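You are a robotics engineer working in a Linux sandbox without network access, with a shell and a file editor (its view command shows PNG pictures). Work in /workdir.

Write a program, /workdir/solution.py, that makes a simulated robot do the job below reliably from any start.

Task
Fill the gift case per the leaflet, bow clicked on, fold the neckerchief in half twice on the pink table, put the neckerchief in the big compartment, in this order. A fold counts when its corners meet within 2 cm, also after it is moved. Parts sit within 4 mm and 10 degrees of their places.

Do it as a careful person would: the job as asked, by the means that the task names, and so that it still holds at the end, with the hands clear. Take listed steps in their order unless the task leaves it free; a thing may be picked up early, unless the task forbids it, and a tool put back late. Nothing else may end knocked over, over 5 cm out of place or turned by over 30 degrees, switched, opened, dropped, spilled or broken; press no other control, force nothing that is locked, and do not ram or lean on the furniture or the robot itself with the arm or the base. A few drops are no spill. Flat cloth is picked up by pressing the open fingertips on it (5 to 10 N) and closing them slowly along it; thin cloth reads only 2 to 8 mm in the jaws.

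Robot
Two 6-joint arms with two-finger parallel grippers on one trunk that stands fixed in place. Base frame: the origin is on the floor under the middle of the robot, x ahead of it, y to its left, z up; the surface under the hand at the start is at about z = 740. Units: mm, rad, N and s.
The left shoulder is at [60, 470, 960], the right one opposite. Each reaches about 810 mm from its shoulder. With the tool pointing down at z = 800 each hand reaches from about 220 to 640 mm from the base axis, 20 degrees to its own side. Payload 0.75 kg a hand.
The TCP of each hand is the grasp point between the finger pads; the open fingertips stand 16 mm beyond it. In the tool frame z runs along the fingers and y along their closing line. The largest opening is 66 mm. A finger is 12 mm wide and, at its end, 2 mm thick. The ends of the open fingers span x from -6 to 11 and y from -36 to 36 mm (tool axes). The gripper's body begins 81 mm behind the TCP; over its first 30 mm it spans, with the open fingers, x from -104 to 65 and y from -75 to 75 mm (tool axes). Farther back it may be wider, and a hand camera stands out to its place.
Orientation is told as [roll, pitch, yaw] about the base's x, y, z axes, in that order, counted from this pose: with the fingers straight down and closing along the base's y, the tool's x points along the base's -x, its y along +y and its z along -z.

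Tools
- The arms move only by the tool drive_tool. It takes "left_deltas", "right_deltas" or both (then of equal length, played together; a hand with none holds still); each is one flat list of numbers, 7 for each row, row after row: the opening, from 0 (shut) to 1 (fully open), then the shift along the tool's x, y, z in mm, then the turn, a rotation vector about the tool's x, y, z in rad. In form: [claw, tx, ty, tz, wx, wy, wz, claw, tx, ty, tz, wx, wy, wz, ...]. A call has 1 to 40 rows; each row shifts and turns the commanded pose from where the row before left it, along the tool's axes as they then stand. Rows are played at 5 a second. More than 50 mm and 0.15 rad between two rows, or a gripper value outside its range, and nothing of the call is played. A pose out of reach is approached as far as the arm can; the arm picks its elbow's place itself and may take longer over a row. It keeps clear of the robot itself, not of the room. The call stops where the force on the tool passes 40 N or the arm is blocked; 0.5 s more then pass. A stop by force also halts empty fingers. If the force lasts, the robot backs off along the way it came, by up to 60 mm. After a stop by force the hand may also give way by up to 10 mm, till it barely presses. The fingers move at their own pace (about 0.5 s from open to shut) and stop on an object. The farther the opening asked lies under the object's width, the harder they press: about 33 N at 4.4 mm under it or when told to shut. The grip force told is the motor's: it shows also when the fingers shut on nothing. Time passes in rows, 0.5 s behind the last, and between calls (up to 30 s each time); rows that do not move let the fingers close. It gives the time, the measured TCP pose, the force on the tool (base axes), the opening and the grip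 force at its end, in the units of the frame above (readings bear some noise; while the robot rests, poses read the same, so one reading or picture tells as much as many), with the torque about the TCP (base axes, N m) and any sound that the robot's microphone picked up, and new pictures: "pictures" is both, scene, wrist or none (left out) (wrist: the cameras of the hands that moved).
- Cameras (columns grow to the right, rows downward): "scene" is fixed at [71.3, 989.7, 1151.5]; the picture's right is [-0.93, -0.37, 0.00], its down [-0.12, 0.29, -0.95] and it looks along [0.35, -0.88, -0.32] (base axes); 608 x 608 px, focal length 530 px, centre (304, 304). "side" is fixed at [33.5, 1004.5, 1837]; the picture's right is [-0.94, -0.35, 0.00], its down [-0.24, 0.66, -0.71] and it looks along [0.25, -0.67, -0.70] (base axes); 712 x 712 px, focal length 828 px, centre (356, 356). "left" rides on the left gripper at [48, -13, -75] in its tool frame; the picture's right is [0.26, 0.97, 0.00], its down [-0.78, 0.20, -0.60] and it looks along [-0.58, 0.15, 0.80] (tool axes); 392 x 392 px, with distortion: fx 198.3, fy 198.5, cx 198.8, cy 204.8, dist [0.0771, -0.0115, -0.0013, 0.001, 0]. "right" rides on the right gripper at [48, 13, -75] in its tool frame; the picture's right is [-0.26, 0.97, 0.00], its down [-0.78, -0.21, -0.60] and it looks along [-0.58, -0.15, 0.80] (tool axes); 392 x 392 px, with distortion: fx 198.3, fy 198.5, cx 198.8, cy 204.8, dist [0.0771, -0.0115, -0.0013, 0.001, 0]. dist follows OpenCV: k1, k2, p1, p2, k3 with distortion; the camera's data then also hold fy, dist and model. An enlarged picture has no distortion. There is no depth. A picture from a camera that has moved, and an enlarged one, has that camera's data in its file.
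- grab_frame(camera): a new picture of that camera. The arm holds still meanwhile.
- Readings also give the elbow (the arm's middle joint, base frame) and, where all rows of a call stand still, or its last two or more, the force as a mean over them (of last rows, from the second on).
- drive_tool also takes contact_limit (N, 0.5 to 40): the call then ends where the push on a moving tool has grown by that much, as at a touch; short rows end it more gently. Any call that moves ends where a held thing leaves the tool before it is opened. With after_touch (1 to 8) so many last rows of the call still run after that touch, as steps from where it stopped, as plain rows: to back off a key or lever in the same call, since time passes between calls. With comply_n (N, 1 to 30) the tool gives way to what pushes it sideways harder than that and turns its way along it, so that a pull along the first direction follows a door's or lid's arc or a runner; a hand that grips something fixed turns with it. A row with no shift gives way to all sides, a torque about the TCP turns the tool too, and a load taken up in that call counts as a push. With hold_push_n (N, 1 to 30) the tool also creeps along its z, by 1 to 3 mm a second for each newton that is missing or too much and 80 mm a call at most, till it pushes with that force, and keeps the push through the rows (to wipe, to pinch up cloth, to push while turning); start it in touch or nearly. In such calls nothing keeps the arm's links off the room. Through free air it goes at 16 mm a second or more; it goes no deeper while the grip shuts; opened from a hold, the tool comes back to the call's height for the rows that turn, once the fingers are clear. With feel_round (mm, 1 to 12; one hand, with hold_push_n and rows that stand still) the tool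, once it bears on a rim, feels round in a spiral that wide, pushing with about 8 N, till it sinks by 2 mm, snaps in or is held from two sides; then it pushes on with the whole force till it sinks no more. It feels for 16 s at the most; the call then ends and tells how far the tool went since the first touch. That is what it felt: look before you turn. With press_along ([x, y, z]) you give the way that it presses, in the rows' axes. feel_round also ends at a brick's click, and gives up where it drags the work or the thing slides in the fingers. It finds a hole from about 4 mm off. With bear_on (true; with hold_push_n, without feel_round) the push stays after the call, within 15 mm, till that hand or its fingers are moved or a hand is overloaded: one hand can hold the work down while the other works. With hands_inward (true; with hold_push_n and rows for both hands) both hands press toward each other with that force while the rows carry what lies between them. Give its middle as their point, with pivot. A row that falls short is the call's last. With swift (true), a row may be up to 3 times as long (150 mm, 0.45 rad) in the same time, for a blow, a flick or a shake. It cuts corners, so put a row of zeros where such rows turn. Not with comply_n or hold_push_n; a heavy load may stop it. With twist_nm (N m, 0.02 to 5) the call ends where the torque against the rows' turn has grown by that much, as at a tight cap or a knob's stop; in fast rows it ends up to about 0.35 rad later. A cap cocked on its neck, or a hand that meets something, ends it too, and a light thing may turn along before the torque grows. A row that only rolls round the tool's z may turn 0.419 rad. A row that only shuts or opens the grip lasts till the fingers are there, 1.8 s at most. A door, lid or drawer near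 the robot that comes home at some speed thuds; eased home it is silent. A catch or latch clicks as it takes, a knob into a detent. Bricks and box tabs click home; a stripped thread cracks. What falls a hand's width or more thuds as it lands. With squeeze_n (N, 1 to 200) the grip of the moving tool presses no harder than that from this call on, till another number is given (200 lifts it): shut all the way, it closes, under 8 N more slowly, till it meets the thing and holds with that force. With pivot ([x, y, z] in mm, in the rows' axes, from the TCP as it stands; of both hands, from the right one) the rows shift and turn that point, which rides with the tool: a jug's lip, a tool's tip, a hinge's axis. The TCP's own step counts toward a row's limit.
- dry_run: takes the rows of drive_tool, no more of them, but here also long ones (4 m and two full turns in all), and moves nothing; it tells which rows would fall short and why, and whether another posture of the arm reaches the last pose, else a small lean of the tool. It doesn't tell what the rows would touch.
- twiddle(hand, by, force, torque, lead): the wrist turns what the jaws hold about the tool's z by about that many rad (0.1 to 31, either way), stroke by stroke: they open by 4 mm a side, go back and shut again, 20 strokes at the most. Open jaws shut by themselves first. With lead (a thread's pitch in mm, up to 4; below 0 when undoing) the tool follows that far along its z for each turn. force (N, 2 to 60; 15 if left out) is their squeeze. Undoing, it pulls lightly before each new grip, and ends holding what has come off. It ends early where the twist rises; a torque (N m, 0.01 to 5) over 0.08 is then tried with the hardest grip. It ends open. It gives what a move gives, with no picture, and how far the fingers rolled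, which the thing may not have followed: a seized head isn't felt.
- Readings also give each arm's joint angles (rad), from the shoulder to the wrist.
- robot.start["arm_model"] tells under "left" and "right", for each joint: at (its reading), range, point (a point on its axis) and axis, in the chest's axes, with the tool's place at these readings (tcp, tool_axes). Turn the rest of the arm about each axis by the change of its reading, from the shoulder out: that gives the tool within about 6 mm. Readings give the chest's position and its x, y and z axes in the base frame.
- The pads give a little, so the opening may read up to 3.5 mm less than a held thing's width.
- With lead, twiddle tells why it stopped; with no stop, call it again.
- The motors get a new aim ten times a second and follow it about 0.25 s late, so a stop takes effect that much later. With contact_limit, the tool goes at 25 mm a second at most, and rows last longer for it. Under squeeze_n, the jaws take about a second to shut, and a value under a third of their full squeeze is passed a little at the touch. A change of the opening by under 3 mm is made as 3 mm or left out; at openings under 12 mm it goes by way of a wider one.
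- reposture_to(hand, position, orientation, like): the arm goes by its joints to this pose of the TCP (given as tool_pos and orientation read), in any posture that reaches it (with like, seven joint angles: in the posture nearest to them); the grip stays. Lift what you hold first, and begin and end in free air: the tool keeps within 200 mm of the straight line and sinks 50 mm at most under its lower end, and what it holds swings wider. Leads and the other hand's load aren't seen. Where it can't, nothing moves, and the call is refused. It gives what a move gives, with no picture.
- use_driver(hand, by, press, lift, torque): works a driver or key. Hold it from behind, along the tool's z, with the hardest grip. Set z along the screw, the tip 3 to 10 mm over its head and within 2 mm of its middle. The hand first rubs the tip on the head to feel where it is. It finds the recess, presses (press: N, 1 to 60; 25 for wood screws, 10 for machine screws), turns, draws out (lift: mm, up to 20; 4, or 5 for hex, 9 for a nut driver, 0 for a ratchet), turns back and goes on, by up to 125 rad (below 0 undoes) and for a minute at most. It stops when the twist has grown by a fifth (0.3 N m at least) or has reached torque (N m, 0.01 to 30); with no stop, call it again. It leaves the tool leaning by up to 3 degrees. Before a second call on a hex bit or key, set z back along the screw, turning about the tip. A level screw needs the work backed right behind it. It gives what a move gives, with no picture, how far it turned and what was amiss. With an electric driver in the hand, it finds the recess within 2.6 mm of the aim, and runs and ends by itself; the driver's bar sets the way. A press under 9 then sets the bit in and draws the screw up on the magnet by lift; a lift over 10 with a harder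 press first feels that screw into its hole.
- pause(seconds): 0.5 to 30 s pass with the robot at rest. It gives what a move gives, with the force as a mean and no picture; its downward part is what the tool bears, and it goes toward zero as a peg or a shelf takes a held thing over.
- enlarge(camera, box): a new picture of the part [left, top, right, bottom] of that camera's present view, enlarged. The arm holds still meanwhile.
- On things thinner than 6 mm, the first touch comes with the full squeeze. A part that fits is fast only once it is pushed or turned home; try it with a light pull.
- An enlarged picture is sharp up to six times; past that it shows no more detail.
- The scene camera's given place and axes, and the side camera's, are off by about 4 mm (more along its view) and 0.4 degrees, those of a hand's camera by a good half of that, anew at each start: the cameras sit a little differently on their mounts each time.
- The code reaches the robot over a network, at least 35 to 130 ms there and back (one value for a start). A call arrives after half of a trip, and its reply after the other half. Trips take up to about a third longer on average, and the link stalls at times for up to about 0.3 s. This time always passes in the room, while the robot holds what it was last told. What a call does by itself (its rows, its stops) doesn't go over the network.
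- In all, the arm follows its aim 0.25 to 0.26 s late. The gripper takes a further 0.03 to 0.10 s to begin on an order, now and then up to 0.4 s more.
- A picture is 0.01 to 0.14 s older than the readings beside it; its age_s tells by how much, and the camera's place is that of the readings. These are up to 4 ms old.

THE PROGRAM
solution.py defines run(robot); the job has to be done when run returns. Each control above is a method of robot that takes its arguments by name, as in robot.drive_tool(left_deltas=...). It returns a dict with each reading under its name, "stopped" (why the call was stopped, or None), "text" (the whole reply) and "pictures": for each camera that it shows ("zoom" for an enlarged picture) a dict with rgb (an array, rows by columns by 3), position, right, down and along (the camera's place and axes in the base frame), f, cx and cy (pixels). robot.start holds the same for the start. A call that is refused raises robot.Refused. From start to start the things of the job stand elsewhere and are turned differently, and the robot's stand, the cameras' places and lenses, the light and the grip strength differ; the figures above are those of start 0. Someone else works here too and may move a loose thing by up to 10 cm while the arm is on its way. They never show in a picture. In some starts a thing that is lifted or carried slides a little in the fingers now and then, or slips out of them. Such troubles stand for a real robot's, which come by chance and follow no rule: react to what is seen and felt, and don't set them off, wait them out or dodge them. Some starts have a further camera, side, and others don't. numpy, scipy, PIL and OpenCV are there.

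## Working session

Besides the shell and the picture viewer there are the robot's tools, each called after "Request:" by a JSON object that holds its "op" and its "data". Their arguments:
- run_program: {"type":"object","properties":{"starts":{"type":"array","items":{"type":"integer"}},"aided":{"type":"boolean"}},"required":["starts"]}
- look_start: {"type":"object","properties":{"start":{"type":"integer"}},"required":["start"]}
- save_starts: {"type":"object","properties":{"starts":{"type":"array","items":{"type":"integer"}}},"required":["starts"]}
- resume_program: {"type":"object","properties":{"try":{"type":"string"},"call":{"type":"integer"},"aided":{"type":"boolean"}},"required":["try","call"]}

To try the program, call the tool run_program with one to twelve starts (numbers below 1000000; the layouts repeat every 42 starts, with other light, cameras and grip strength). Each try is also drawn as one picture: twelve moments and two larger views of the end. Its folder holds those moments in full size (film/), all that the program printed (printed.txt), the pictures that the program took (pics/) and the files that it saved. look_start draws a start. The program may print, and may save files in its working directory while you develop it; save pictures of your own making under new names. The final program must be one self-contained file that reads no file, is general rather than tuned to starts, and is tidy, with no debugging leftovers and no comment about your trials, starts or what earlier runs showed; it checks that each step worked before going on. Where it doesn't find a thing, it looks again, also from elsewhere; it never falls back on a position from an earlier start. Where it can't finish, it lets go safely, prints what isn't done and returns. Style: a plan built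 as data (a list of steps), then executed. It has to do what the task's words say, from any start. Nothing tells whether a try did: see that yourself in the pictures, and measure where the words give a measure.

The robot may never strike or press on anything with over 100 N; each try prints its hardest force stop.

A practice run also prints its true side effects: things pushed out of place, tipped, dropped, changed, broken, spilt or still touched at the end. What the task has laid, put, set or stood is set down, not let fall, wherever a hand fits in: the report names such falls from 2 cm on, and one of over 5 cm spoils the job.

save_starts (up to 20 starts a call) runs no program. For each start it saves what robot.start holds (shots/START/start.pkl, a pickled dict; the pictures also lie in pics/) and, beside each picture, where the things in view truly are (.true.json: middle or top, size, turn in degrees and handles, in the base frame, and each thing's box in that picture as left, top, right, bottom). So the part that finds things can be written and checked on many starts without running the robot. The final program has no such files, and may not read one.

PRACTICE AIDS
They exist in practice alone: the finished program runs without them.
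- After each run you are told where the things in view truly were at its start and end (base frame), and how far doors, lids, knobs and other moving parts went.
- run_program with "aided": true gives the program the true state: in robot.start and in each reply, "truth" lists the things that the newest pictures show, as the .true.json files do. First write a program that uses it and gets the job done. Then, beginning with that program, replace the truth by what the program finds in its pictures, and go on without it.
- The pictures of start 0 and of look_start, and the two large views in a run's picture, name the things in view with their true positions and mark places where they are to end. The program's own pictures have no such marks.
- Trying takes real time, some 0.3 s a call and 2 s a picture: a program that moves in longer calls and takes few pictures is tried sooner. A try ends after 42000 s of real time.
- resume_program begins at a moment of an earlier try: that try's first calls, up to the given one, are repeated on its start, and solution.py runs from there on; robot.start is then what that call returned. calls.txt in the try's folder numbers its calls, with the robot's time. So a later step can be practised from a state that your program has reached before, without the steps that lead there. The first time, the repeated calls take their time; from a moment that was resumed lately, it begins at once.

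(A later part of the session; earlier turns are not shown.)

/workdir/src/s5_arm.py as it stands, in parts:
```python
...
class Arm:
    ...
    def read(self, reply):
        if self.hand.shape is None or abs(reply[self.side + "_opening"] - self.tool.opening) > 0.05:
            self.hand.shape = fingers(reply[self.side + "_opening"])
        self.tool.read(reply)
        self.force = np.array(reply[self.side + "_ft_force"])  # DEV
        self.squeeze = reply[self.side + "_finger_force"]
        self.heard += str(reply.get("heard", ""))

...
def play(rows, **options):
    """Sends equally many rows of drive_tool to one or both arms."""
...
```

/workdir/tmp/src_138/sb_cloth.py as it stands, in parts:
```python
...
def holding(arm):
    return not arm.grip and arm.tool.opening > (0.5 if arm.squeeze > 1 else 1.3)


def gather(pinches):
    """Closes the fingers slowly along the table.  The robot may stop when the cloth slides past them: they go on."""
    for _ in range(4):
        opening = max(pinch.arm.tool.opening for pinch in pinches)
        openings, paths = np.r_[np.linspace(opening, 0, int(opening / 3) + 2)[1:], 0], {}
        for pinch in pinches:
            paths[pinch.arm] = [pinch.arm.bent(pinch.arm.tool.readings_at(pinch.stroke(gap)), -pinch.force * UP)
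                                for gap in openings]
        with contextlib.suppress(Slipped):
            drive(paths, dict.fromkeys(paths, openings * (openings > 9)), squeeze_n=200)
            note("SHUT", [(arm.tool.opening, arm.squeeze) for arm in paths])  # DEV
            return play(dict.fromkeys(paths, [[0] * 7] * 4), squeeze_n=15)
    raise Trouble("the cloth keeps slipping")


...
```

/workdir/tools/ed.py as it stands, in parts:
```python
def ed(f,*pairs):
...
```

```bash
cd /workdir; cat src/sc_folding.py; cat src/sz_plan.py
```

```text
# ---------------------------------------------------------------------------------------------
# Folding the cloth and putting it away
# ---------------------------------------------------------------------------------------------

class Fold:
    """Both hands take the near edge, so far in from its ends, and lay it on the far edge.

    They land off that by (x, y), since the pleats between the fingers unroll when they are let go.
    A hem of two layers stays curled: its open end is tipped forward as it lands, and then smoothed out.
    """

    def __init__(self, layers, opening, insets, landing):
        self.layers, self.opening, self.insets, self.landing, self.curls = layers, opening, insets, landing, layers > 1


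def edge_hand(arm, lean):
    """In the cloth's frame: the hand that closes along x, with its camera on the left, leaning to its own side."""
    return on_top(hand_at((0, 0, 0), -QUARTER, arm.sign * lean))


def first_in_reach(pinches, others=()):
    """The first of the pinches that is in reach and keeps clear of the hands at the others."""
    hands = [arm_points(other.arm, other.above(0)) for other in others]
    for pinch in pinches:
        if pinch.arm.leeway(pinch.above(30)) > 0.1 and pinch.arm.leeway(pinch.stroke(0)) > -0.07 and all(
                ARM_SHAPES[5].distances(apply(inv(pinch.above(height)), points)).min() > 24
                for points in hands for height in (0, 25)):
            return pinch
    raise Trouble("the neckerchief is out of reach")


def edge_pinches(fold, corners):
    """The least leaning pinches at the two corners, the right one first."""
    pinches = {}
    for arm in sorted(corners, key=lambda arm: arm.sign):
        edge = corners[arm] @ frame((0, -arm.sign * fold.insets[arm.side], 0))
        options = (Pinch(arm, edge, edge_hand(arm, lean), fold.opening, fold.layers) for lean in LEANS)
        pinches[arm] = first_in_reach(options, pinches.values())
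    return pinches


def near_corners(world, pose):
    return {arm: pose @ frame(world.cloth.shape.high * (-1, arm.sign, 0)) for arm in world.arms.values()}


def take_near_edge(world, fold):
    """Each hand measures its corner of the near edge from close by and pinches it."""
    corners = near_corners(world, world.cloth.pose())
    for arm, pinch in edge_pinches(fold, corners).items():
        arm.grip = fold.opening
        travel(world, arm, lean_into_reach(arm, frame((0, 30 * min(arm.sign, 0), 0)) @ pinch.above(50)))
        corners[arm] = find_corner(world, arm, corners[arm], (-1, arm.sign))
        near(world, "CORNER " + arm.side, corners[arm])  # DEV
    pinches = edge_pinches(fold, corners)
    pick_up(list(pinches.values()))
    held(world, "HELD", world.cloth.pose(), pinches)  # DEV
    return pinches


class Hem:
    """The edge that both hands hold.  Its way is told from the place where it is to land."""

    def __init__(self, world, fold, pinches):
        right, left = (pinch.spot() for pinch in pinches.values())
        self.world, self.fold = world, fold
        self.place, self.half = between(left, right, 2)[0], norm((left - right)[:3, 3]) / 2
        self.hands = {arm: pinch.hand for arm, pinch in pinches.items()}
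        self.reach, self.tipped = self.half + fold.insets["right"], False

    def pose(self, arm, x, y, z):
        """The hand at its end of the hem, turned a little if it has to keep clear of the case."""
        room = Room(self.world, arm, [self.world.cloth], alone=True)
        spot = self.place @ frame((x, y + arm.sign * (self.half + 1), z))
        hand = on_top(frame(turn=(0, 0.7 * (self.tipped and arm.side == "right"), 0)) @ self.hands[arm])
        poses = [spot @ yawed(turn) @ hand for turn in (0, 0.08, -0.08, 0.16, -0.16, 0.3, -0.3)]
        return best_of(poses, lambda pose: room.arm_gap(lean_into_reach(arm, pose)), 15)

    def go(self, x, y, z, step=10.0, learn=0.0):
        carry({arm: self.pose(arm, x, y, z) for arm in self.hands}, step, learn)
        if z > 30 and not all(map(holding, self.hands)):
            raise Trouble("the neckerchief has slipped out")

    def far_corners(self, behind):
        """Where the hands' cameras see the far corners.  One that is covered is taken to lie under the landing place."""
        for arm in self.hands:
            corner = self.place @ frame((0, arm.sign * self.reach, 0))
            with contextlib.suppress(Trouble):
                corner = find_corner(self.world, arm, corner, (1, arm.sign), behind)
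            yield corner

    def aim(self, behind):
        """Follows the far corners, which creep along while the cloth is lifted."""
        right, left = self.far_corners(behind)
        turn = np.clip(heading((inv(right) @ left)[:, 3]) - QUARTER, -0.2, 0.2)
        self.place = right @ yawed(turn) @ frame((0, self.reach, 0))
        near(self.world, "SEEN left", left), near(self.world, "SEEN right", right)  # DEV

    def land(self):
        """From high up, lays the lower half out and the upper on it; tells whether the far edge has stayed put."""
        x, y = self.fold.landing
        for behind, height in ((60, 174), (90, 168)):
            self.aim(behind)
            self.go(-177, 0, height)
        self.go(x - 101, 0, 135)
        self.go(x - 51, y, 100, 8, 0.7)
        self.aim(25)
        self.tipped = self.fold.curls
        self.go(x - 16, y, 54, 8, 0.7)
        self.go(x - 2, y, 24, 6, 0.7)
        checkpoint(self.world, "over%d" % self.fold.layers, self)  # DEV
        self.go(x, y, 2.5 + 1.2 * self.fold.layers)
        hem_result(self.world, "LAND", self)  # DEV
        self.tipped = False
        ahead = [(inv(self.place) @ corner)[0, 3] for corner in self.far_corners(45)]
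        note("COVER%d" % self.fold.layers, ints(ahead), true(self.world) is not None and ints(apply(inv(self.place), DEV["corners"])[:, 0]))  # DEV
        return max(ahead) < 14


def lay_over(world, hem):
    """Lifts the hem high, so that the far edge creeps into reach, and lays it on that edge."""
    aside = np.clip(apply(inv(hem.place), world.case.pose()[:3, 3] + (20, -166, 0))[1] - hem.half, -40, 40)
    for height in (50, 120, 210):
        hem.go(0, aside * (height > 50), height)
    hem.place = hem.place @ frame((130, aside, 0))
    for tries_left in (2, 1, 0):
        if hem.land() or not tries_left:
            break
        note("RETRY landing")  # DEV
        for x, height in ((-40, 54), (-130, 150), (-130, 210)):
            hem.go(x, 0, height)
    release(hem.hands, 7)
    hem_result(world, "REL", hem)  # DEV
    world.cloth.layers *= 2
    world.cloth.put(None, hem.place @ frame((-80, 0, 0), (0, 0, 0 if hem.fold.curls else QUARTER)), np.zeros(6))
    if hem.fold.curls:
        smooth(world, world.arms["right"], hem.place @ frame((*hem.fold.landing, 0)) @ frame((-23, -hem.half - 7, 0)))
        hem_result(world, "END", hem)  # DEV


def beside_case(world, x, y, gap):
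    """A place on the table, moved sideways as far as the gap to the case's middle and the table's edge demand."""
    return x, np.clip(y, *(world.case.pose()[1, 3] - gap - (185, 0))), TABLE_Z


def room_behind(world, fold, pose):
    """How much nearer to the robot's stand the hands could come when they pinch the cloth at that pose."""
    hands = []
    for arm, pinch in edge_pinches(fold, near_corners(world, pose)).items():
        hand = pinch.stroke(pinch.opening)
        hands += [hand, link_frames(arm.side, arm.tool.readings_at(hand))[-1]]
    return min(STAND.distances(apply(hand, ARM_POINTS[5])).min() for hand in hands) - 12


def folding_place(world, fold):
    """Where the near left corner is to lie: turned to the left arm and well out, as far as the leaflet allows."""
    def room(corner):
        pose = corner @ frame(world.cloth.shape.high * (1, -1, 0))
        behind = room_behind(world, fold, pose)
        return behind > 5, min(room_round(world, frame((-20, 0, 0)) @ pose, 32) - 20, behind)

    return max((frame(beside_case(world, 286 - 2.5 * k, -145, 211), (0, 0, max(0.22 - 0.02 * k, 0.03))) for k in range(16)),
               key=room)


def fold_cloth(world, fold):
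    cloth, arm = world.cloth, world.arms["right"]
    if cloth.layers == fold.layers:
        note("PLACE", folding_place(world, fold)[:2, 3])  # DEV
        lay_ready(world, arm, folding_place(world, fold), (-1, 1), lambda: room_behind(world, fold, cloth.pose()) > 0)
        lay_over(world, Hem(world, fold, take_near_edge(world, fold)))
    look_at_cloth(world, arm)
    checkpoint(world, "fold%d" % fold.layers)  # DEV


def swing_round(world):
    """Draws the far end of the strip round, so that it can be turned without meeting the case."""
    slide(world, world.arms["right"], frame(beside_case(world, world.cloth.pose()[0, 3] + 35, -270, 336)), (120, -15, 0))


def compartment(world):
    """The frame at the middle of the big compartment's floor whose x points to the folding place."""
    return world.case.pose() @ frame((28, 0, FLOOR), (0, 0, -QUARTER))


def stow_cloth(world):
    """Takes the packet by its last crease and draws it over the wall, so low that it stays flat."""
    cloth, middle, right = world.cloth, compartment(world), world.arms["right"]
    arm = right if distance(right, middle) < 692 else world.arms["left"]
    lay_ready(world, right, middle @ frame((157, 0, -FLOOR)), (-1, 0))
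    result(world, "FLAT", cloth.pose())  # DEV
    checkpoint(world, "ready")  # DEV
    crease = cloth.pose() @ frame((-cloth.shape.high[0], 0, 0))
    pinch = first_in_reach(Pinch(arm, crease, on_top(hand_at((0, 0, 0), QUARTER, lean)), 34, 3, 0.7) for lean in LEANS)
    make_way(world, arm)
    arm.grip = pinch.opening
    travel(world, arm, lean_into_reach(arm, pinch.above(60)))
    pick_up([pinch])
    carry({arm: middle @ frame((135, 0, 56)) @ pinch.hand}, 8)
    if not holding(arm):
        raise Trouble("it has slipped out")
    for x, z in ((75, 52), (20, 39), (max(-42, distance(arm, middle) - 716), 10)):
        carry({arm: middle @ on_top(hand_at((x, 0, 0), QUARTER), z)}, 8)
        note("GAP", filled(world, arm))  # DEV
    release([arm], 16)
    cloth.put(None, middle, np.zeros(6))
    result(world, "INCASE", middle)  # DEV


def centre_cloth(world):
    """Sees to it that the packet lies on the compartment's floor, clear of the walls."""
    middle = compartment(world)
    arm = min(world.arms.values(), key=lambda arm: distance(arm, middle))
    points = apply(inv(middle), silhouette(world, list(views_of_cloth(world, arm)), middle[2, 3])[0]) * (1, 1, 0)
    inside = points[abs(points).max(1) < 90]
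    if len(inside) < 1500:
        raise Trouble("it does not lie in the compartment")
    miss = (points.min(0) + points.max(0)) / 2
    note("INSIDE", points.min(0), points.max(0), len(inside))  # DEV
    if norm(miss) > 24 or len(inside) < 3200:
        world.cloth.put(None, middle @ frame(miss), np.zeros(6))
        slide(world, arm, middle, inside.mean(0) - miss)
        result(world, "SLID", middle)  # DEV
        raise Trouble("it lay against a wall")


# ---------------------------------------------------------------------------------------------
# The plan
# ---------------------------------------------------------------------------------------------

def in_case(x, y, height, yaw=0.0):
    return frame((x, y, FLOOR + height), (0, 0, yaw))


CELL_X = -108.25
ONE_END_FIRST = [(0, 2.5, 40, 0.06), (0, 2.5, 29, 0.06), (0, -0.8, 27, 0.06), (0, -0.8, 21, 0.015), (0, 0, 20, 0)]
ALONG_DIVIDER = [(-3, 0, 41), (-3, 0, 35), (1.4, 0, 33.5), (1.4, 0, 26), (0, 0, 21)]
INTO_CELL = [(0, 0, 42), (0, 0, 10)]
INTO_CLIP = [(0, 0, 16), (0, 0, 5)]
ONTO_PIN = [(0, 0, 11), (0, 0, 2)]
PLAN = [
    ("look round", survey, ()),
    ("draw the case near", draw_case_near, ()),
    ("long divider", fit_part, (LONG, Place(in_case(-79, 0, 19, QUARTER), ONE_END_FIRST, (1.5, 0.8)))),
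    *[("short divider", fit_part, (SHORT, Place(in_case(CELL_X, y, 19), ALONG_DIVIDER, (0, 1.3))))
      for y in (50, 0, -50)],
    ("incense box", fit_part, (INCENSE, Place(in_case(CELL_X, -75.5, 39), INTO_CELL))),
    ("soap box", fit_part, (SOAP, Place(in_case(CELL_X, 75.5, 39), INTO_CELL))),
    ("amber oil bottle", fit_part, (AMBER, Place(in_case(CELL_X, -25, 45), INTO_CELL))),
    ("rose water bottle", fit_part, (ROSE, Place(in_case(CELL_X, 25, 45), INTO_CELL))),
    ("greeting card", fit_part, (GREETING, Place(in_case(PIN_X, CLIP_Y, 53, QUARTER), INTO_CLIP, (1.5, 0)))),
    ("bow", fit_part, (RIBBON, Place(in_case(PIN_X, 0, 42), ONTO_PIN, (1.5, 1.5), clicks=True))),
    ("first fold", fold_cloth, (Fold(1, 34, {"left": 23, "right": 17}, (-9, -1)),)),
    ("swing the neckerchief round", swing_round, ()),
    ("second fold", fold_cloth, (Fold(2, 38, {"left": 21, "right": 26}, (-28, -8)),)),
    ("neckerchief into the big compartment", stow_cloth, ()),
    ("neckerchief clear of the walls", centre_cloth, ()),
]
TRIES = 8


def carry_out(world, name, action, arguments):
    """Repeats a step till its own checks pass; tells whether they did."""
    for _ in range(TRIES):
        try:
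            let_go(world)
            action(world, *arguments)
            return True
        except (Trouble, world.robot.Refused) as trouble:
            print(f"{name}: {trouble}")
            note("TROUBLE", trouble)  # DEV
    return False


def clear_hands(world):
    for arm in world.arms.values():
        park(world, arm)


def run(robot):
    world = World(robot)
    undone = list(itertools.dropwhile(lambda step: carry_out(world, *step), PLAN))
    carry_out(world, "take the hands clear", clear_hands, ())
    print("Not done: " + ", ".join(name for name, _, _ in undone) if undone else "All done.")
```

```bash
cd /workdir; cat src/s5_arm.py; cat src/dev.py
```

```text
# ---------------------------------------------------------------------------------------------
# Moving an arm
# ---------------------------------------------------------------------------------------------

class Arm:
    """Drives one soft arm: each joint is aimed past its goal by its sag and its friction."""
    SAG = np.array([0, -0.0025, -0.0015, -0.024, -0.005, 0])
    PLAY = np.array([0.0018, 0.0023, 0.001, 0.0024, 0.003, 0.0025])
    PLAY_PER_LOAD = np.array([0, 0.0015, 0.0013, 0, 0.004, 0])
    GIVE = 0.0028  # rad for each N m

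    def __init__(self, robot, belief, side):
        self.robot, self.side, self.sign, self.tool = robot, side, np.sign(SHOULDERS[side][1]), Tool(belief, side)
        self.hand = Node(belief, self.tool, np.eye(4), np.zeros(6), name=side + " hand")
        self.grip, self.bias, self.held, self.heard = FULL_OPENING, np.zeros(6), None, ""
        self.read(robot.start)
        self.command, self.in_step = self.tool.joints, False

    def read(self, reply):
        if self.hand.shape is None or abs(reply[self.side + "_opening"] - self.tool.opening) > 0.05:
            self.hand.shape = fingers(reply[self.side + "_opening"])
        self.tool.read(reply)
        self.force = np.array(reply[self.side + "_ft_force"])  # DEV
        self.squeeze = reply[self.side + "_finger_force"]
        self.heard += str(reply.get("heard", ""))

    def pose(self):
        return self.tool.pose()

    def shapes(self):
        frames = self.tool.frames()
        return [(shape, frames[link]) for link, shape in [*ARM_SHAPES.items(), (5, self.hand.shape)]]

    def tip(self):
        return apply(self.pose(), FINGERTIP)

    def leeway(self, pose):
        """How far the joints are from their limits at that pose."""
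        joints = self.tool.readings_at(pose)
        return min((joints - JOINT_MIN).min(), (JOINT_MAX - joints).min())

    def reaches(self, pose):
        return self.leeway(pose) > 0.03

    def allowed(self, joints):
        """The nearest command that the robot takes: within the joints' ranges, and clear of its stand."""
        joints = np.clip(joints, JOINT_MIN - 0.1 * (JOINT_MIN > 0), JOINT_MAX)
        pose = link_frames(self.side, joints)[-1]
        lack = 22.5 - STAND.distances(apply(pose, RAIL)).min()
        return joints_for(self.side, frame((lack, 0, 0)) @ pose) if lack > 0 else joints

    def friction(self, joints):
        """The middle and half the width of the band of commands in which the joints stay there."""
        load = gravity_torques(link_frames(self.side, joints))
        return joints + self.bias + self.SAG * load, self.PLAY + self.PLAY_PER_LOAD * abs(load)

    def aims(self, path):
        """Commands that first take up the play and then lead the joints along the path."""
        middle, play = self.friction(self.tool.joints)
        lead, last, aims = np.clip((self.command - middle) / play, -1, 1), self.tool.joints, []
        for joints in path:
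            lead = np.clip(lead + (joints - last) / 0.001, -1, 1)
            if not aims:
                aims.append(middle + 0.8 * lead * play)
            middle, play = self.friction(joints)
            aims.append(middle + lead * play)
            last = joints
        return [self.allowed(aim) for aim in aims]

    def follow(self, path, grips=None, learn=0.0, **options):
        drive({self: path}, {self: grips}, learn, **options)

    def move(self, pose, step=8.0, learn=0.0, **options):
        """Goes in a straight line, by step mm a row."""
        self.follow([self.tool.readings_at(p) for p in line(self.pose(), pose, step)], learn=learn, **options)

    def settle(self, pose, tolerance=1.2, point=FINGERTIP, height=4.5):
        """Lines the point of the tool up over its goal.  It sinks with each try, to keep the play on one side."""
        for attempt in range(5):
            goal = within_reach(self, raised(pose, height * (1 - attempt / 4)))
            self.move(goal, learn=0.5 if attempt else 0.75)
            miss = apply(self.pose(), point) - apply(goal, point)
            if norm(miss * (1, 1, 0.5)) < tolerance * (1 + attempt / 5):
                break
        note("settle", attempt, miss, turn_of(self.pose() @ inv(goal)) * 1e3)  # DEV

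    def bent(self, joints, force):
        """The joint readings to aim at so that the hand, held at these, pushes with the force."""
        frames = link_frames(self.side, joints)
        axes, origins = joint_axes(frames)
        return joints + self.GIVE * np.cross(axes, frames[-1][:3, 3] - origins) @ force / 1000

    def push(self, force, path=None, grips=None):
        """Pushes on what the hand touches with the given force, and keeps that up along the poses of a path."""
        if path is None:
            self.follow([self.bent(self.tool.joints, share * force) for share in (0.4, 0.7, 1, 1)])
        else:
            self.follow([self.bent(self.tool.readings_at(pose), force) for pose in path], grips)

    def set_grip(self, opening, **options):
        self.grip = opening
        self.read(self.robot.drive_tool(**{self.side + "_deltas": [opening / FULL_OPENING] + [0] * 6}, **options))

    def resync(self):
        """Makes the robot's commanded pose equal to ours again; in free air only."""
        command = np.clip(self.friction(self.tool.joints)[0], JOINT_MIN, JOINT_MAX)
        pose = link_frames(self.side, command)[-1]
        angles = Rotation.from_matrix((pose @ TOOL_DOWN)[:3, :3]).as_euler("xyz")
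        with contextlib.suppress(self.robot.Refused):
            self.read(self.robot.reposture_to(hand=self.side, position=pose[:3, 3].tolist(), orientation=angles.tolist()))
            self.command, self.in_step = command, True


def drive(paths, grips, learn=0.0, **options):
    """Plays equally long paths of joint readings on one or both arms, with an opening for each step if given.

    learn is how much of the final miss goes into the arms' bias.
    """
    rows = {arm: [] for arm in paths}
    for k, aims in enumerate(zip(*[arm.aims(path) for arm, path in paths.items()])):
        legs = [[link_frames(arm.side, joints)[-1] for joints in (arm.command, aim)] for arm, aim in zip(paths, aims)]
        count = max(len(line(*leg, 48, 0.145)) for leg in legs)
        for arm, aim, (start, end) in zip(paths, aims, legs):
            arm.command = aim
            if k and grips.get(arm) is not None:
                arm.grip = grips[arm][k - 1]
            shift, turn = (inv(start) @ end)[:3, 3] / count, turn_of(inv(start) @ end) / count
            rows[arm] += [[arm.grip / FULL_OPENING, *apply(frame(turn=-turn * i), shift), *turn] for i in range(count)]
    play(rows, **options)
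    for arm, path in paths.items():
        arm.bias = np.clip(arm.bias + learn * (path[-1] - arm.tool.joints), -0.025, 0.025)


def play(rows, **options):
    """Sends equally many rows of drive_tool to one or both arms."""
    robot, count = next((arm.robot, len(own)) for arm, own in rows.items())
    for first in range(0, count, 40):
        deltas = {arm.side + "_deltas": np.ravel(own[first:first + 40]).tolist() for arm, own in rows.items()}
        reply = robot.drive_tool(**deltas, **options)
        for arm in rows:
            arm.grip = deltas[arm.side + "_deltas"][-7] * FULL_OPENING
            arm.read(reply)
        record(reply)  # DEV
        for arm in rows:
            if arm.side + " hand out of reach" in reply["text"]:
                arm.command, arm.in_step = arm.friction(arm.tool.joints)[0], False
        short = max(map(float, re.findall(r"short by ([\d.]+) mm", reply["text"])), default=0)
        if reply["stopped"] or "now the measured one" in reply["text"] or short > 12:
            for arm in rows:
                arm.command, arm.in_step = arm.tool.joints, False
            raise (Slipped if "left the tool" in reply["text"] else Trouble)("the arm was stopped")


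import contextlib, pickle, time, os, traceback
np.set_printoptions(precision=2, suppress=True, linewidth=200)
DEV = dict(n=0, t=0.0, moves=[], draw=True, dir='.', last=None)


def note(*words):
    print('%.0f' % DEV['t'], *[('%.2f' % w if isinstance(w, (float, np.floating)) else w.round(1) if isinstance(w, np.ndarray) and w.dtype.kind == 'f' else w) for w in words])


def record(reply):
    DEV['t'] = reply['time_s']
    if reply['stopped'] or 'short' in reply['text'] or 'measured one' in reply['text']:
        note('STOP', [l[:40] + l[40:].split('as the arm can')[-1][:90] for l in reply['text'].split('\n') if 'stopped in' in l or 'reach' in l])


def trace(view, node, outline, share):
    if not DEV['draw']:
        return
    if not hasattr(view, 'im'):
        DEV['n'] += 1
        view.id = DEV['n']
        view.im = np.clip(view.rgb[..., ::-1], 0, 255).astype(np.uint8).copy()
        view.k = 0
    if len(outline) >= 12:
        view.pose = view.camera.pose()
        off, q = outline.match(2)
        for u, g in zip(outline.pixels, q):
            cv2.circle(view.im, tuple(np.round(u * 16).astype(int)), 6, (0, 255, 0) if g > 0.25 else (255, 255, 0), -1, cv2.LINE_AA, 4)
        view.k += 1
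        cv2.putText(view.im, '%s %.2f' % (node.name, share), (3, 14 + 12 * view.k), 0, 0.4, (255, 255, 255), 1)
    cv2.imwrite('%s/v%03d_%s.jpg' % (DEV['dir'], view.id, view.camera.name), view.im, [1, 92])


class Recorder:
    def __init__(self, robot):
        self.robot, self.start, self.Refused, self.log, self.truth = robot, robot.start, robot.Refused, [('start', {}, robot.start)], {}

    def __getattr__(self, name):
        def call(**k):
            r = getattr(self.robot, name)(**k)
            self.log.append((name, k, r))
            if r.get('truth'):
                new = {t['name'] for t in r['truth']}
                same = DEV.get('truth_t') == DEV['t']
                DEV['truth'] = r['truth'] + [t for t in DEV.get('truth') or [] if t['name'] not in new or (same and t['centre'] not in [u.get('centre') for u in r['truth']] if 'centre' in t else False)]
                DEV['truth_t'] = DEV['t']
            return r
        return call


def devrun(main):
    def go(robot):
        rec = Recorder(robot)
        with contextlib.redirect_stdout(open('out.txt', 'w', buffering=1)):
            try:
                t = time.time()
                main(rec)
            except Exception:
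                print(traceback.format_exc())
            finally:
                print('real', time.time() - t, 'cpu', time.process_time())
                pickle.dump(DEV['moves'], open('moves.pkl', 'wb'))
                pickle.dump([(n, k, {a: ({c: {d: e for d, e in p.items() if d != 'rgb'} for c, p in b.items()} if a == 'pictures' else b) for a, b in r.items()}) for n, k, r in rec.log], open('log.pkl', 'wb'))
    return go


def compare(world, names=None):
    tr = DEV.get('truth') or []
    c = [t for t in tr if t['name'] == 'gift case']
    if not c:
        return
    M = frame((*c[0]['centre'][:2], 740), (0, 0, np.radians(c[0]['yaw'] + 90))) @ inv(world.case.pose())
    out = []
    for p in world.things:
        T = M @ p.pose()
        ts = [t for t in tr if t['name'] == p.name]
        if names and (p.name not in names or p is not next(x for x in world.parts if x.name == p.name and not x.place)):
            continue
        if ts:
            t = min(ts, key=lambda t: norm(T[:3, 3] - t['centre']))
            n = 360 / getattr(getattr(p, 'kind', None), 'symmetry', 4)
            out.append('%s %s %.0f' % (p.name[:5], (T[:3, 3] - t['centre']).round(1), 0 if n < 20 else (np.degrees(heading(T[:, 0])) - t.get('yaw', 0) + 45) % 90 - 45))
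        else:
            out.append('%s @%s %.0f' % (p.name[:7], T[:3, 3].round(), np.degrees(heading(T[:, 0]))))
    note('ERR', '; '.join(out), 'MISSING', [p.name for p in world.parts if p not in world.things])


def true_misfit(part, place):
    tr = DEV.get('truth') or []
    c = [t for t in tr if t['name'] == 'gift case']
    ts = [t for t in tr if t['name'] == part.name]
    if not c or not ts:
        return None
    M = inv(frame((*c[0]['centre'][:2], 740), (0, 0, np.radians(c[0]['yaw'] + 90))))
    t = min(ts, key=lambda t: norm(apply(M, t['centre']) - place.local[:3, 3]))
    return '%s yaw %s tilt %s case %s %s' % ((apply(M, t['centre']) - place.local[:3, 3]).round(1), t['yaw'], t.get('tilt'), c[0]['centre'][:2], c[0]['yaw'])


def all_steps(robot, first=0, last=99):
    world = DEV['world'] = World(robot)
    for name, f, a in PLAN[:2] + PLAN[max(first, 2):last]:
        note('STEP', name)
        checkpoint(world, 'step%d' % [id(s[2]) if s[2] else s[0] for s in PLAN].index(id(a) if a else name))
        if not carry_out(world, name, f, a):
            return note('FAILED', name)


def variant():
    for k in range(99):
        try:
            os.mkdir('/workdir/tmp/var/%d' % k)
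            note('VARIANT', k)
            return k
        except FileExistsError:
            pass


def true(world):
    """true corners in the belief's frame (tied by the case)"""
    for cam in world.fixed_cameras[::-1] + ['right', 'left']:
        tr = world.robot.grab_frame(camera=cam).get('truth') if world.robot.start.get('truth') else None
        t = [t for t in tr or [] if t['name'] == 'neckerchief']
        if t:
            c = DEV['corners'] = np.array(t[0]['own_corners'], float); DEV['top'] = int(t[0]['top_z'] - 740), t[0].get('lies_open')
            if world.cloth.layers == 1 and c[:, 2].max() < 742 and norm(c[0] - c[3]) > 300:
                DEV['M'] = world.cloth.pose() @ inv(frame((*c.mean(0)[:2], 740), (0, 0, heading(c[2] - c[1] + c[3] - c[0]))))
            return apply(DEV.get('M', np.eye(4)), c)


def ints(a):
    return str(np.round(a).astype(int).tolist()).replace(' ', '')


def near(world, tag, F):
    c = true(world)
    if c is not None:
        d = apply(inv(F), c); note(tag, ints(d[norm(d, axis=1) < 60]))


def filled(world, arm):
    K = world.case.pose(); r = Room(world, arm, world.things)
    r.solids += [(CASE, inv(K))] + [(a[0].shape, inv(K @ a[1].local)) for _, _, a in PLAN if len(a) == 2 and isinstance(a[0], Kind)]
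    return int(r.arm_gap(arm.pose()))


def held(world, tag, F, arms):
    c = true(world)
    if c is not None:
        ds = [apply(inv(F), c) - apply(inv(F), a.tip()) for a in arms]
        note(tag + str(world.cloth.layers), *[ints(d[norm(d, axis=1) < 70]) for d in ds])


def shot(world, tag, pts=None):
    if DEV.get('shots') is not False and world.robot.start.get('truth'):
        if pts is None:
            m = true(world); pts = np.r_[m + 30, m - 30, m - (70, 0, 0)]
        v = world.picture('scene', pts); DEV['k'] = DEV.get('k', 0) + 1
        if v:
            cv2.imwrite('c%02d_%s%d.jpg' % (DEV['k'], tag, world.cloth.layers), np.clip(v.rgb[..., ::-1], 0, 255).astype(np.uint8))


def result(world, tag, F):
    c = true(world)
    if c is not None:
        pairs = [(0, 3), (1, 2)] if world.cloth.layers == 1 else list(itertools.combinations(range(4), 2))
        d = np.array([c[i] - c[j] for i, j in pairs])
        rel = (d if len(d) == 2 else c[:3] - c[3]) @ F[:3, :3]
        note(tag + str(world.cloth.layers), 'gap %d xy %d' % (round(norm(d, axis=1).max()), round(norm(d[:, :2], axis=1).max())), ints(rel), ints(apply(inv(F), c)[3 if len(rel) == 3 else 2, :2]), *DEV['top'])
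        shot(world, tag)


def hem_result(world, tag, hem):
    if hem.fold.layers > 1 or tag != 'LAND':
        result(world, tag, hem.place @ frame((0, -hem.half - hem.fold.insets["right"], 0)))


def checkpoint(world, tag, extra=None):
    import sys, types
    if not DEV.get('checkpoints'):
        return
    m = sys.modules[__name__] = types.ModuleType(__name__); m.__dict__.update(globals())

    class P(pickle.Pickler):
        def persistent_id(self, o):
            return 'robot' if o is world.robot else 'none' if isinstance(o, np.ndarray) and o.size > 140000 and o is not world.belief.cov else known.get(id(o))
    known = constants(); known = {id(v): k for k, v in known.items()}
    P(open('cp_%s.pkl' % tag, 'wb')).dump((world, extra, {k: DEV[k] for k in ('M', 't') if k in DEV}))
    note('CHECKPOINT', tag, len(world.robot.log) - 1)


def constants():
    c = {k: v for k, v in globals().items() if isinstance(v, (Shape, Kind))}
    c.update({'plan%d_%d' % (i, j): a for i, step in enumerate(PLAN) for j, a in enumerate(step[2])})
    return c


def restore(robot, tags, force=False):
    """finds the checkpoint whose joints match robot.start"""
    import sys, types, glob
    m = sys.modules[__name__] = types.ModuleType(__name__); m.__dict__.update(globals()); known = constants()

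    class U(pickle.Unpickler):
        def persistent_load(self, k):
            return robot if k == 'robot' else known.get(k)
    for f in sorted(glob.glob('/workdir/runs/%s.pkl' % tags)):
        world, extra, dev = U(open(f, 'rb')).load()
        if force:
            for a in world.arms.values():
                a.read(robot.start); a.command, a.in_step = a.tool.joints, False
        if all(norm(a.tool.joints - joints_for(s, frame(robot.start[s + '_tool_pos'], Rotation.from_euler('xyz', robot.start[s + '_orientation']).as_rotvec()) @ TOOL_DOWN)) < 0.012 for s, a in world.arms.items()):
            DEV.update(dev, world=world); note('RESTORED', f.split('/')[-2:])
            return world, extra
    raise Trouble('no checkpoint')


def draw_silhouette(views, grid, mask, free):
    ims = [np.uint8(np.clip(sample(v.rgb, v.project(grid))[..., ::-1], 0, 255)) * v.shows(v.project(grid))[..., None] for v in views]
    ims = [cv2.resize(i, None, fx=2, fy=2) for i in ims]
    for i in ims:
        cv2.drawContours(i, cv2.findContours(cv2.resize(np.uint8(mask), None, fx=2, fy=2), cv2.RETR_LIST, cv2.CHAIN_APPROX_NONE)[0], -1, (0, 255, 0), 1)
    DEV['k'] = DEV.get('k', 0) + 1
    cv2.imwrite('s%02d.jpg' % DEV['k'], np.hstack([i[110:-110, 110:-110][::-1] for i in ims]))
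```

```bash
cd /workdir; ls tools tmp | head -150; cat tools/c.sh tools/f.sh tools/b.sh tmp/full.py tmp/cloth.py tmp/res.py; ls runs | tail -20; df -h . | tail -1
```

```text
tmp:
a.png
a.py
a.txt
b.png
b.py
b.txt
bow.py
bow2.py
c.py
c1.py
c2.py
c3.py
card.py
cc.py
cloth.py
col.pkl
common.py
drop.py
dry.py
e.py
e1.py
e2.py
exp.py
f.py
f2.py
final_101.py
final_138.py
fing.pkl
fit.py
fold.py
full.py
gap.py
geo.pkl
gi.py
hang.py
jig.py
jig2.py
k.py
kp.py
l.py
ld.py
ld2.py
m.png
m1.py
m2.png
main1.py
main10.py
main11.py
main12.py
main13.py
main14.py
main15.py
main16.py
main17.py
main2.py
main3.py
main4.py
main5.py
main6.py
main7.py
main8.py
main9.py
map.py
mem.py
mid.py
miss.py
o0
o1
o2
o6
p.py
pc.py
pinch.py
r0
r6
rack.py
reg.pkl
reland.py
reland2.py
rep.py
res.py
s1.txt
s2.txt
sa_old.py
sc_layback.py
src_066
src_087
src_100
src_101
src_106
src_115
src_137
src_138
step.py
t.py
t2.py
tamp.py
tc.py
tl.py
tr.py
two.py
v
var
x1.py
x2.py
x3.py
y50.py

tools:
all.py
at.py
b.sh
bund.py
c.sh
c1.py
c2.py
cl.sh
col.py
core0.py
creep.py
crop.py
csim.py
ed.py
f.sh
fing.py
flap.py
fric.py
g.sh
gath.py
geo.py
ins.py
lib.py
mont.py
o.sh
off.py
rect.py
reg.py
replay.py
stat.py
stow.py
surv.sh
tab.py
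tcase.py
tsurv.py
unused.py
w.sh
weak.py
# cloth summary of a run
for f in runs/$1_*/out.txt; do echo $(echo $f | cut -d/ -f2) $(grep -hE " (REL1|REL2|END4|FLAT4|INCASE4|SLID4|TROUBLE|FORCED|FAILED|RETRY|STOP)|Error" $f | awk '/gap/{print $2,$4,($2=="REL1"||$2=="END4"||$2=="INCASE4"?$7:""),($2=="INCASE4"?$NF:"");next}{$1="";print substr($0,1,60)";"}' | tr '\n' ' '); done
# final build
cat src/s*.py | grep -v '# DEV$' > solution.py; python3 -c "exec(open('solution.py').read())"; python3 -m pyflakes solution.py 2>/dev/null; grep -n -E "note\(|DEV|checkpoint" solution.py; wc solution.py
# build dev solution with a main from stdin
rm -rf tmp/var; mkdir tmp/var; cat src/s*.py src/dev.py > solution.py; cat >> solution.py; echo 'run = devrun(main)' >> solution.py; python3 -c "exec(open('solution.py').read())"
def main(robot):
    DEV.update(draw=False, checkpoints=True, shots=False)
    all_steps(robot)
def main(robot):
    DEV.update(draw=False, checkpoints=True, shots=False)
    globals()['TRIES'] = 4
    all_steps(robot, 12)
def main(robot):
    DEV.update(draw=False, checkpoints=True, shots=False)
    world, _ = restore(robot, 'RUN/cp_stepFIRST')
    for k, (name, f, a) in list(enumerate(PLAN))[FIRST:LAST]:
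        note('STEP', name); checkpoint(world, 'step%d' % k)
        if not carry_out(world, name, f, a): return note('FAILED', name)
145_start56
145_start98
146_start34
146_start76
147_start76
148_start76
149_start0
149_start1
150_start0
150_start132
150_start143
150_start144
150_start149
150_start150
151_start132
151_start153
151_start154
151_start155
151_start157
151_start35
/dev/vda        252G   17G   65G  21% /
```

```bash
cd /workdir; cat tools/ed.py; grep -n -E "SHUT|TEST|TROUBLE|CARRY|STEP first" runs/151_start153/out.txt | head -30; grep -h -E " (SHUT|TEST)" runs/15[01]*/out.txt | awk '{$1="";print}' | head -80
```

```text
def ed(f,*pairs):
    import glob
    f=glob.glob(f'src/{f}*')[0];s=open(f).read()
    for a,b in zip(pairs[::2],pairs[1::2]):
        if isinstance(a,tuple):
            assert s.count(a[0])==1,(s.count(a[0]),a[0]);i=s.index(a[0]);j=s.index(a[1],i+1) if a[1] else len(s);s=s[:i]+b+s[j:]
        else:
            assert s.count(a)==1,(s.count(a),a);s=s.replace(a,b)
    open(f,'w').write(s)
346:424 STEP first fold
362:478 SHUT [(1.6, 11.0), (1.6, 5.2)]
364:481 TEST ['r', 'l'] [(1.6, 16.7), (0.7, 33.4)]
367:488 TROUBLE the neckerchief has slipped out
384:528 TROUBLE the neckerchief does not lie spread out
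391:532 TROUBLE the neckerchief does not lie spread out
398:535 TROUBLE the neckerchief does not lie spread out
405:537 TROUBLE the neckerchief does not lie spread out
412:540 TROUBLE the neckerchief does not lie spread out
419:542 TROUBLE the neckerchief does not lie spread out
426:545 TROUBLE the neckerchief does not lie spread out
 SHUT [(1.7, 10.9), (1.7, 9.8)]
 TEST ['r', 'l'] [(1.7, 17.4), (1.7, 16.9)]
 SHUT [(1.7, 32.6)]
 SHUT [(1.7, 33.0)]
 TEST ['r', 'l'] [(1.8, 17.3), (1.8, 17.1)]
 SHUT [(3.4, 6.0)]
 TEST ['r'] [(2.5, 13.4)]
 SHUT [(2.0, 3.4), (1.7, 24.9)]
 TEST ['r', 'l'] [(1.7, 14.8), (1.7, 15.2)]
 SHUT [(1.7, 25.1)]
 SHUT [(1.7, 24.8)]
 TEST ['r', 'l'] [(1.7, 15.4), (1.7, 15.4)]
 SHUT [(2.6, 3.1)]
 TEST ['r'] [(2.3, 15.3)]
 SHUT [(1.7, 18.2), (1.7, 20.7)]
 TEST ['r', 'l'] [(1.7, 12.2), (1.4, 12.2)]
 SHUT [(2.0, 2.9)]
 SHUT [(1.7, 18.0)]
 TEST ['r', 'l'] [(1.7, 12.7), (1.7, 12.5)]
 SHUT [(3.1, 10.2)]
 TEST ['r'] [(2.7, 13.3)]
 SHUT [(1.9, 11.4), (1.5, 14.0)]
 TEST ['r', 'l'] [(1.9, 16.5), (1.5, 14.6)]
 SHUT [(1.5, 27.1)]
 SHUT [(1.9, 2.7)]
 TEST ['r', 'l'] [(1.9, 15.8), (1.5, 15.9)]
 SHUT [(3.0, 7.2)]
 TEST ['r'] [(2.2, 16.2)]
 SHUT [(1.6, 33.1), (1.6, 33.2)]
 TEST ['r', 'l'] [(1.6, 16.4), (1.6, 16.8)]
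 SHUT [(1.6, 33.3)]
 SHUT [(2.2, 3.7)]
 TEST ['r', 'l'] [(1.9, 16.8), (1.6, 16.6)]
 SHUT [(2.0, 5.7)]
 TEST ['r'] [(1.9, 16.5)]
 SHUT [(1.7, 18.0), (1.9, 4.2)]
 TEST ['r', 'l'] [(1.7, 18.2), (1.7, 16.7)]
 SHUT [(1.7, 12.1)]
 SHUT [(1.9, 6.3)]
 TEST ['r', 'l'] [(1.9, 17.3), (1.7, 16.6)]
 SHUT [(2.6, 16.7)]
 TEST ['r'] [(2.4, 16.6)]
 SHUT [(1.7, 12.6), (1.7, 2.7)]
 TEST ['r', 'l'] [(1.7, 15.1), (1.2, 14.5)]
 SHUT [(2.0, 3.2)]
 SHUT [(1.7, 25.1)]
 TEST ['r', 'l'] [(2.0, 15.0), (1.7, 15.2)]
 SHUT [(3.5, 5.5)]
 TEST ['r'] [(2.9, 15.5)]
 SHUT [(1.6, 11.0), (1.6, 5.2)]
 TEST ['r', 'l'] [(1.6, 16.7), (0.7, 33.4)]
 SHUT [(2.0, 4.6), (2.0, 1.8)]
 TEST ['r', 'l'] [(1.6, 20.1), (1.6, 19.7)]
 SHUT [(2.0, 19.8)]
 SHUT [(2.0, 20.0)]
 TEST ['r', 'l'] [(1.6, 19.8), (1.6, 19.8)]
 SHUT [(2.7, 4.0)]
 TEST ['r'] [(2.0, 19.9)]
 SHUT [(1.6, 33.2), (1.6, 32.9)]
 TEST ['r', 'l'] [(1.6, 16.8), (1.6, 16.9)]
 SHUT [(1.6, 33.0)]
 SHUT [(1.9, 2.5)]
 TEST ['r', 'l'] [(1.9, 16.8), (1.9, 16.3)]
 SHUT [(1.9, 32.5)]
 TEST ['r'] [(1.9, 17.3)]
 SHUT [(1.6, 18.6), (1.6, 5.4)]
 TEST ['r', 'l'] [(1.6, 19.2), (0.7, 33.1)]
 SHUT [(2.0, 9.4)]
 SHUT [(2.0, 4.8)]
 TEST ['r', 'l'] [(1.8, 16.8), (1.8, 17.3)]
 SHUT [(2.2, 6.3)]
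 TEST ['r'] [(2.0, 16.7)]
 SHUT [(1.6, 15.6), (1.9, 0.1)]
 TEST ['r', 'l'] [(1.6, 15.9), (1.6, 16.9)]
 SHUT [(1.6, 32.5)]
 SHUT [(1.6, 33.1)]
 TEST ['r', 'l'] [(1.9, 16.9), (1.6, 16.9)]
 SHUT [(3.0, 7.9)]
 TEST ['r'] [(2.7, 17.7)]
```

```bash
cd /workdir; python3 - <<'E'
exec(open('tools/ed.py').read())
ed('sb','(0.5 if arm.squeeze > 1 else 1.3)','(0.15 if arm.squeeze > 1 else 1.3)',
'''            return play(dict.fromkeys(paths, [[0] * 7] * 4), squeeze_n=15)
''','''            for squeeze in (16, 15):  # eased in two steps: fingers that are still closing miss the first
                play(dict.fromkeys(paths, [[0] * 7] * 2), squeeze_n=squeeze)
            return
''')
E
grep -l "cp_press" tmp/*.py; cat tmp/pinch.py | head -40; grep CHECKPOINT runs/151_start153/out.txt | tail -4; cat tools/flap.py; sed -n 360,386p runs/151_start153/out.txt
```

```text
tmp/reland.py
tmp/step.py
def main(robot):
    DEV.update(draw=False, checkpoints=False, shots=False)
    k0 = variant()
    all_steps(robot, 12, 12)
    world = DEV['world']; cloth, right, left = world.cloth, world.arms['right'], world.arms['left']
    init = Pinch.__init__; v = dict(f=12)
    def patched(self, *a):
        init(self, *a)
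        if self.arm is left:
            self.force, self.creep, self.OUTSIDE = v['f'], v.get('creep', 0.5), v.get('out', 7)
    Pinch.__init__ = patched
    place = folding_place(world, PLAN[12][2][0]); goal = place @ frame((170, -170, 0))
    lay_ready(world, right, place, (-1, 1))
    for n in range(N):
        v.clear(); v.update(VARS[(n + k0) % len(VARS)])
        fold = Fold(1, v.get('op', 34), {'left': v['i'], 'right': 17}, (-9, -4))
        try:
            let_go(world)
            for m in range(4):
                c = true(world); top = DEV['top'][0]
                i = norm(c - place[:3, 3], axis=1).argmin(); c = np.roll(c, -i, 0)
                cloth.put(None, frame((*(c[2] + c[3])[:2] / 2, 740), (0, 0, heading(c[3] - c[2]) - QUARTER)) @ frame((-170, 0, 0)), on_table(2, .01))
                if norm((cloth.pose() @ frame((-170, 170, 0)) - place)[:2, 3]) > 14 or abs(turn_of(inv(goal) @ cloth.pose())[2]) > .08:
                    slide(world, right, goal)
                elif c[0, 2] > 742.5 and m < 3 or top > 9 and m < 2:
                    note('TURN', ints(c[:, 2]), top); slide(world, right, frame((0, -75, 0)) @ goal); slide(world, right, frame((0, -75, 0)) @ goal @ yawed(1.1 * QUARTER))
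                else:
                    break
            z0 = ints(c[:2, 2] - 740)
            try:
                hem = Hem(world, fold, take_near_edge(world, fold)); o = left.tool.opening
                hem.go(0, 0, 29); carry({a: hem.pose(a, 0, 0, 70) for a in hem.hands})
                d = apply(inv(hem.place), true(world)) - apply(inv(hem.place), left.tip())
                res = (o, left.tool.opening, right.tool.opening, ints(d[norm(d, axis=1).argmin()]))
                p = world.picture('scene', np.array([left.tip() - (0, 0, 15) + 30 * np.array(s) for s in itertools.product((-1, 1), repeat=3)]))
                cv2.imwrite('p%02d.jpg' % n, np.clip(p.rgb[..., ::-1], 0, 255).astype(np.uint8))
                hem.go(-24, 0, 28); hem.go(-38, 0, 4); release(hem.hands, 7)
            except Trouble as t:
                res = ('MISS', str(t))
            note('TRIAL', n, str(v).replace(' ', ''), z0, top, *res)
362 CHECKPOINT step10 298
392 CHECKPOINT step11 325
424 CHECKPOINT step12 358
474 CHECKPOINT press1 390
import re,glob,sys,json,pickle,numpy as np,cv2
def data(first=116):
    rows=[]
    for d in sorted(glob.glob('runs/*')):
        n=int(d[5:8])
        if n<first: continue
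        try: t=open(d+'/out.txt').read(); s=open(d+'/solution.py').read()
        except: continue
        if 'END4' not in t or 'REL1' not in t or 'RESTORED' in t or 'VARIANT' in t: continue
        g=lambda tag:np.array(json.loads((re.findall(tag+r' (?:gap \d+ )?(?:xy \d+ )?(\[\[\S+\]\])',t) or ['[]'])[-1]))
        m=re.findall(r'PLAN\[14\]\[2\]\[0\].landing = \((-?\d+), (-?\d+)',s) or re.findall(r'Fold\(2, \d+, \{[^}]*\}, \((-?\d+), (-?\d+)',s)
        r=dict(d=d,land=np.array(m[-1],int),**{k:g(k) for k in ('REL1','HELD1','UPr2','LAND2','REL2','END4','FLAT4','INCASE4')})
        for k in (1,2):
            c=re.findall(r'CHECKPOINT over%d (\d+)'%k,t)
            if c:
                for side in ('left','right'):
                    ps=sorted(glob.glob(d+'/pics/*_%s.png'%side),key=lambda p:int(p.split('/')[-1].split('_')[0]))
                    r[side+str(k)]=[p for p in ps if int(c[-1])-22<int(p.split('/')[-1].split('_')[0])<=int(c[-1])+8]
        rows.append(r)
    return rows
if __name__=='__main__':
    R=[r for r in data() if r.get('right2')]
    R.sort(key=lambda r:r['END4'][1,0]-r['land'][0])
    print(len(R))
    ims=[]
    for r in R[:6]+R[-6:]:
        im=cv2.resize(cv2.imread(r['right2'][int(sys.argv[1])])[40:320,50:330],(380,380))
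        cv2.putText(im,'%s x%d y%d z%d'%(r['d'][5:].replace('_start','/'),r['END4'][1,0]-r['land'][0]-28,r['END4'][1,1],r['LAND2'][1,2]),(3,16),0,0.55,(0,255,0),2); ims.append(im)
    cv2.imwrite('tmp/m.png',np.vstack([np.hstack(ims[i:i+4]) for i in (0,4,8)]))
474 touch left [ 0.1 -0.6  0.2] [-1.8 -3.3 -0.8] [ 0.7 -1.5 12.4]
474 CHECKPOINT press1 390
478 SHUT [(1.6, 11.0), (1.6, 5.2)]
481 UPr1 [[-2,-13,9]]
481 TEST ['r', 'l'] [(1.6, 16.7), (0.7, 33.4)]
481 HELD1 [[-2,-13,9]] [[0,11,4]]
first fold: the neckerchief has slipped out
488 TROUBLE the neckerchief has slipped out
498 PLACE [ 286.  -153.8]
508 candidate neckerchief [ 492.9 -287.   740. ] -0.00 0.12
508 candidate neckerchief [ 487.5 -254.6  740. ] -0.04 0.29
508 candidate neckerchief [ 482.4 -255.4  740. ] -0.04 0.28
508 candidate neckerchief [ 452.8 -259.3  740. ] -0.07 0.31
512 candidate gift case [394.1  57.1 740. ] -0.00 0.87
516 candidate gift case [394.1  57.1 740. ] -0.00 0.85
519 candidate gift case [394.1  57.1 740. ] -0.00 0.83
521 candidate gift case [394.1  57.1 740. ] -0.00 0.77
524 candidate gift case [394.1  57.1 740. ] -0.00 0.87
528 candidate gift case [394.1  57.1 740. ] -0.00 0.89
528 candidate neckerchief [ 313.5 -281.6  740. ] 0.11 0.65
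528 candidate neckerchief [ 396.  -268.7  740. ] 0.11 0.32
528 candidate neckerchief [ 348.5 -276.   740. ] 0.11 0.35
528 candidate neckerchief [ 447.8 -260.6  740. ] 0.11 0.36
first fold: the neckerchief does not lie spread out
528 TROUBLE the neckerchief does not lie spread out
528 PLACE [ 286.  -153.8]
532 candidate neckerchief [ 313.2 -281.4  740. ] -0.00 0.54
```

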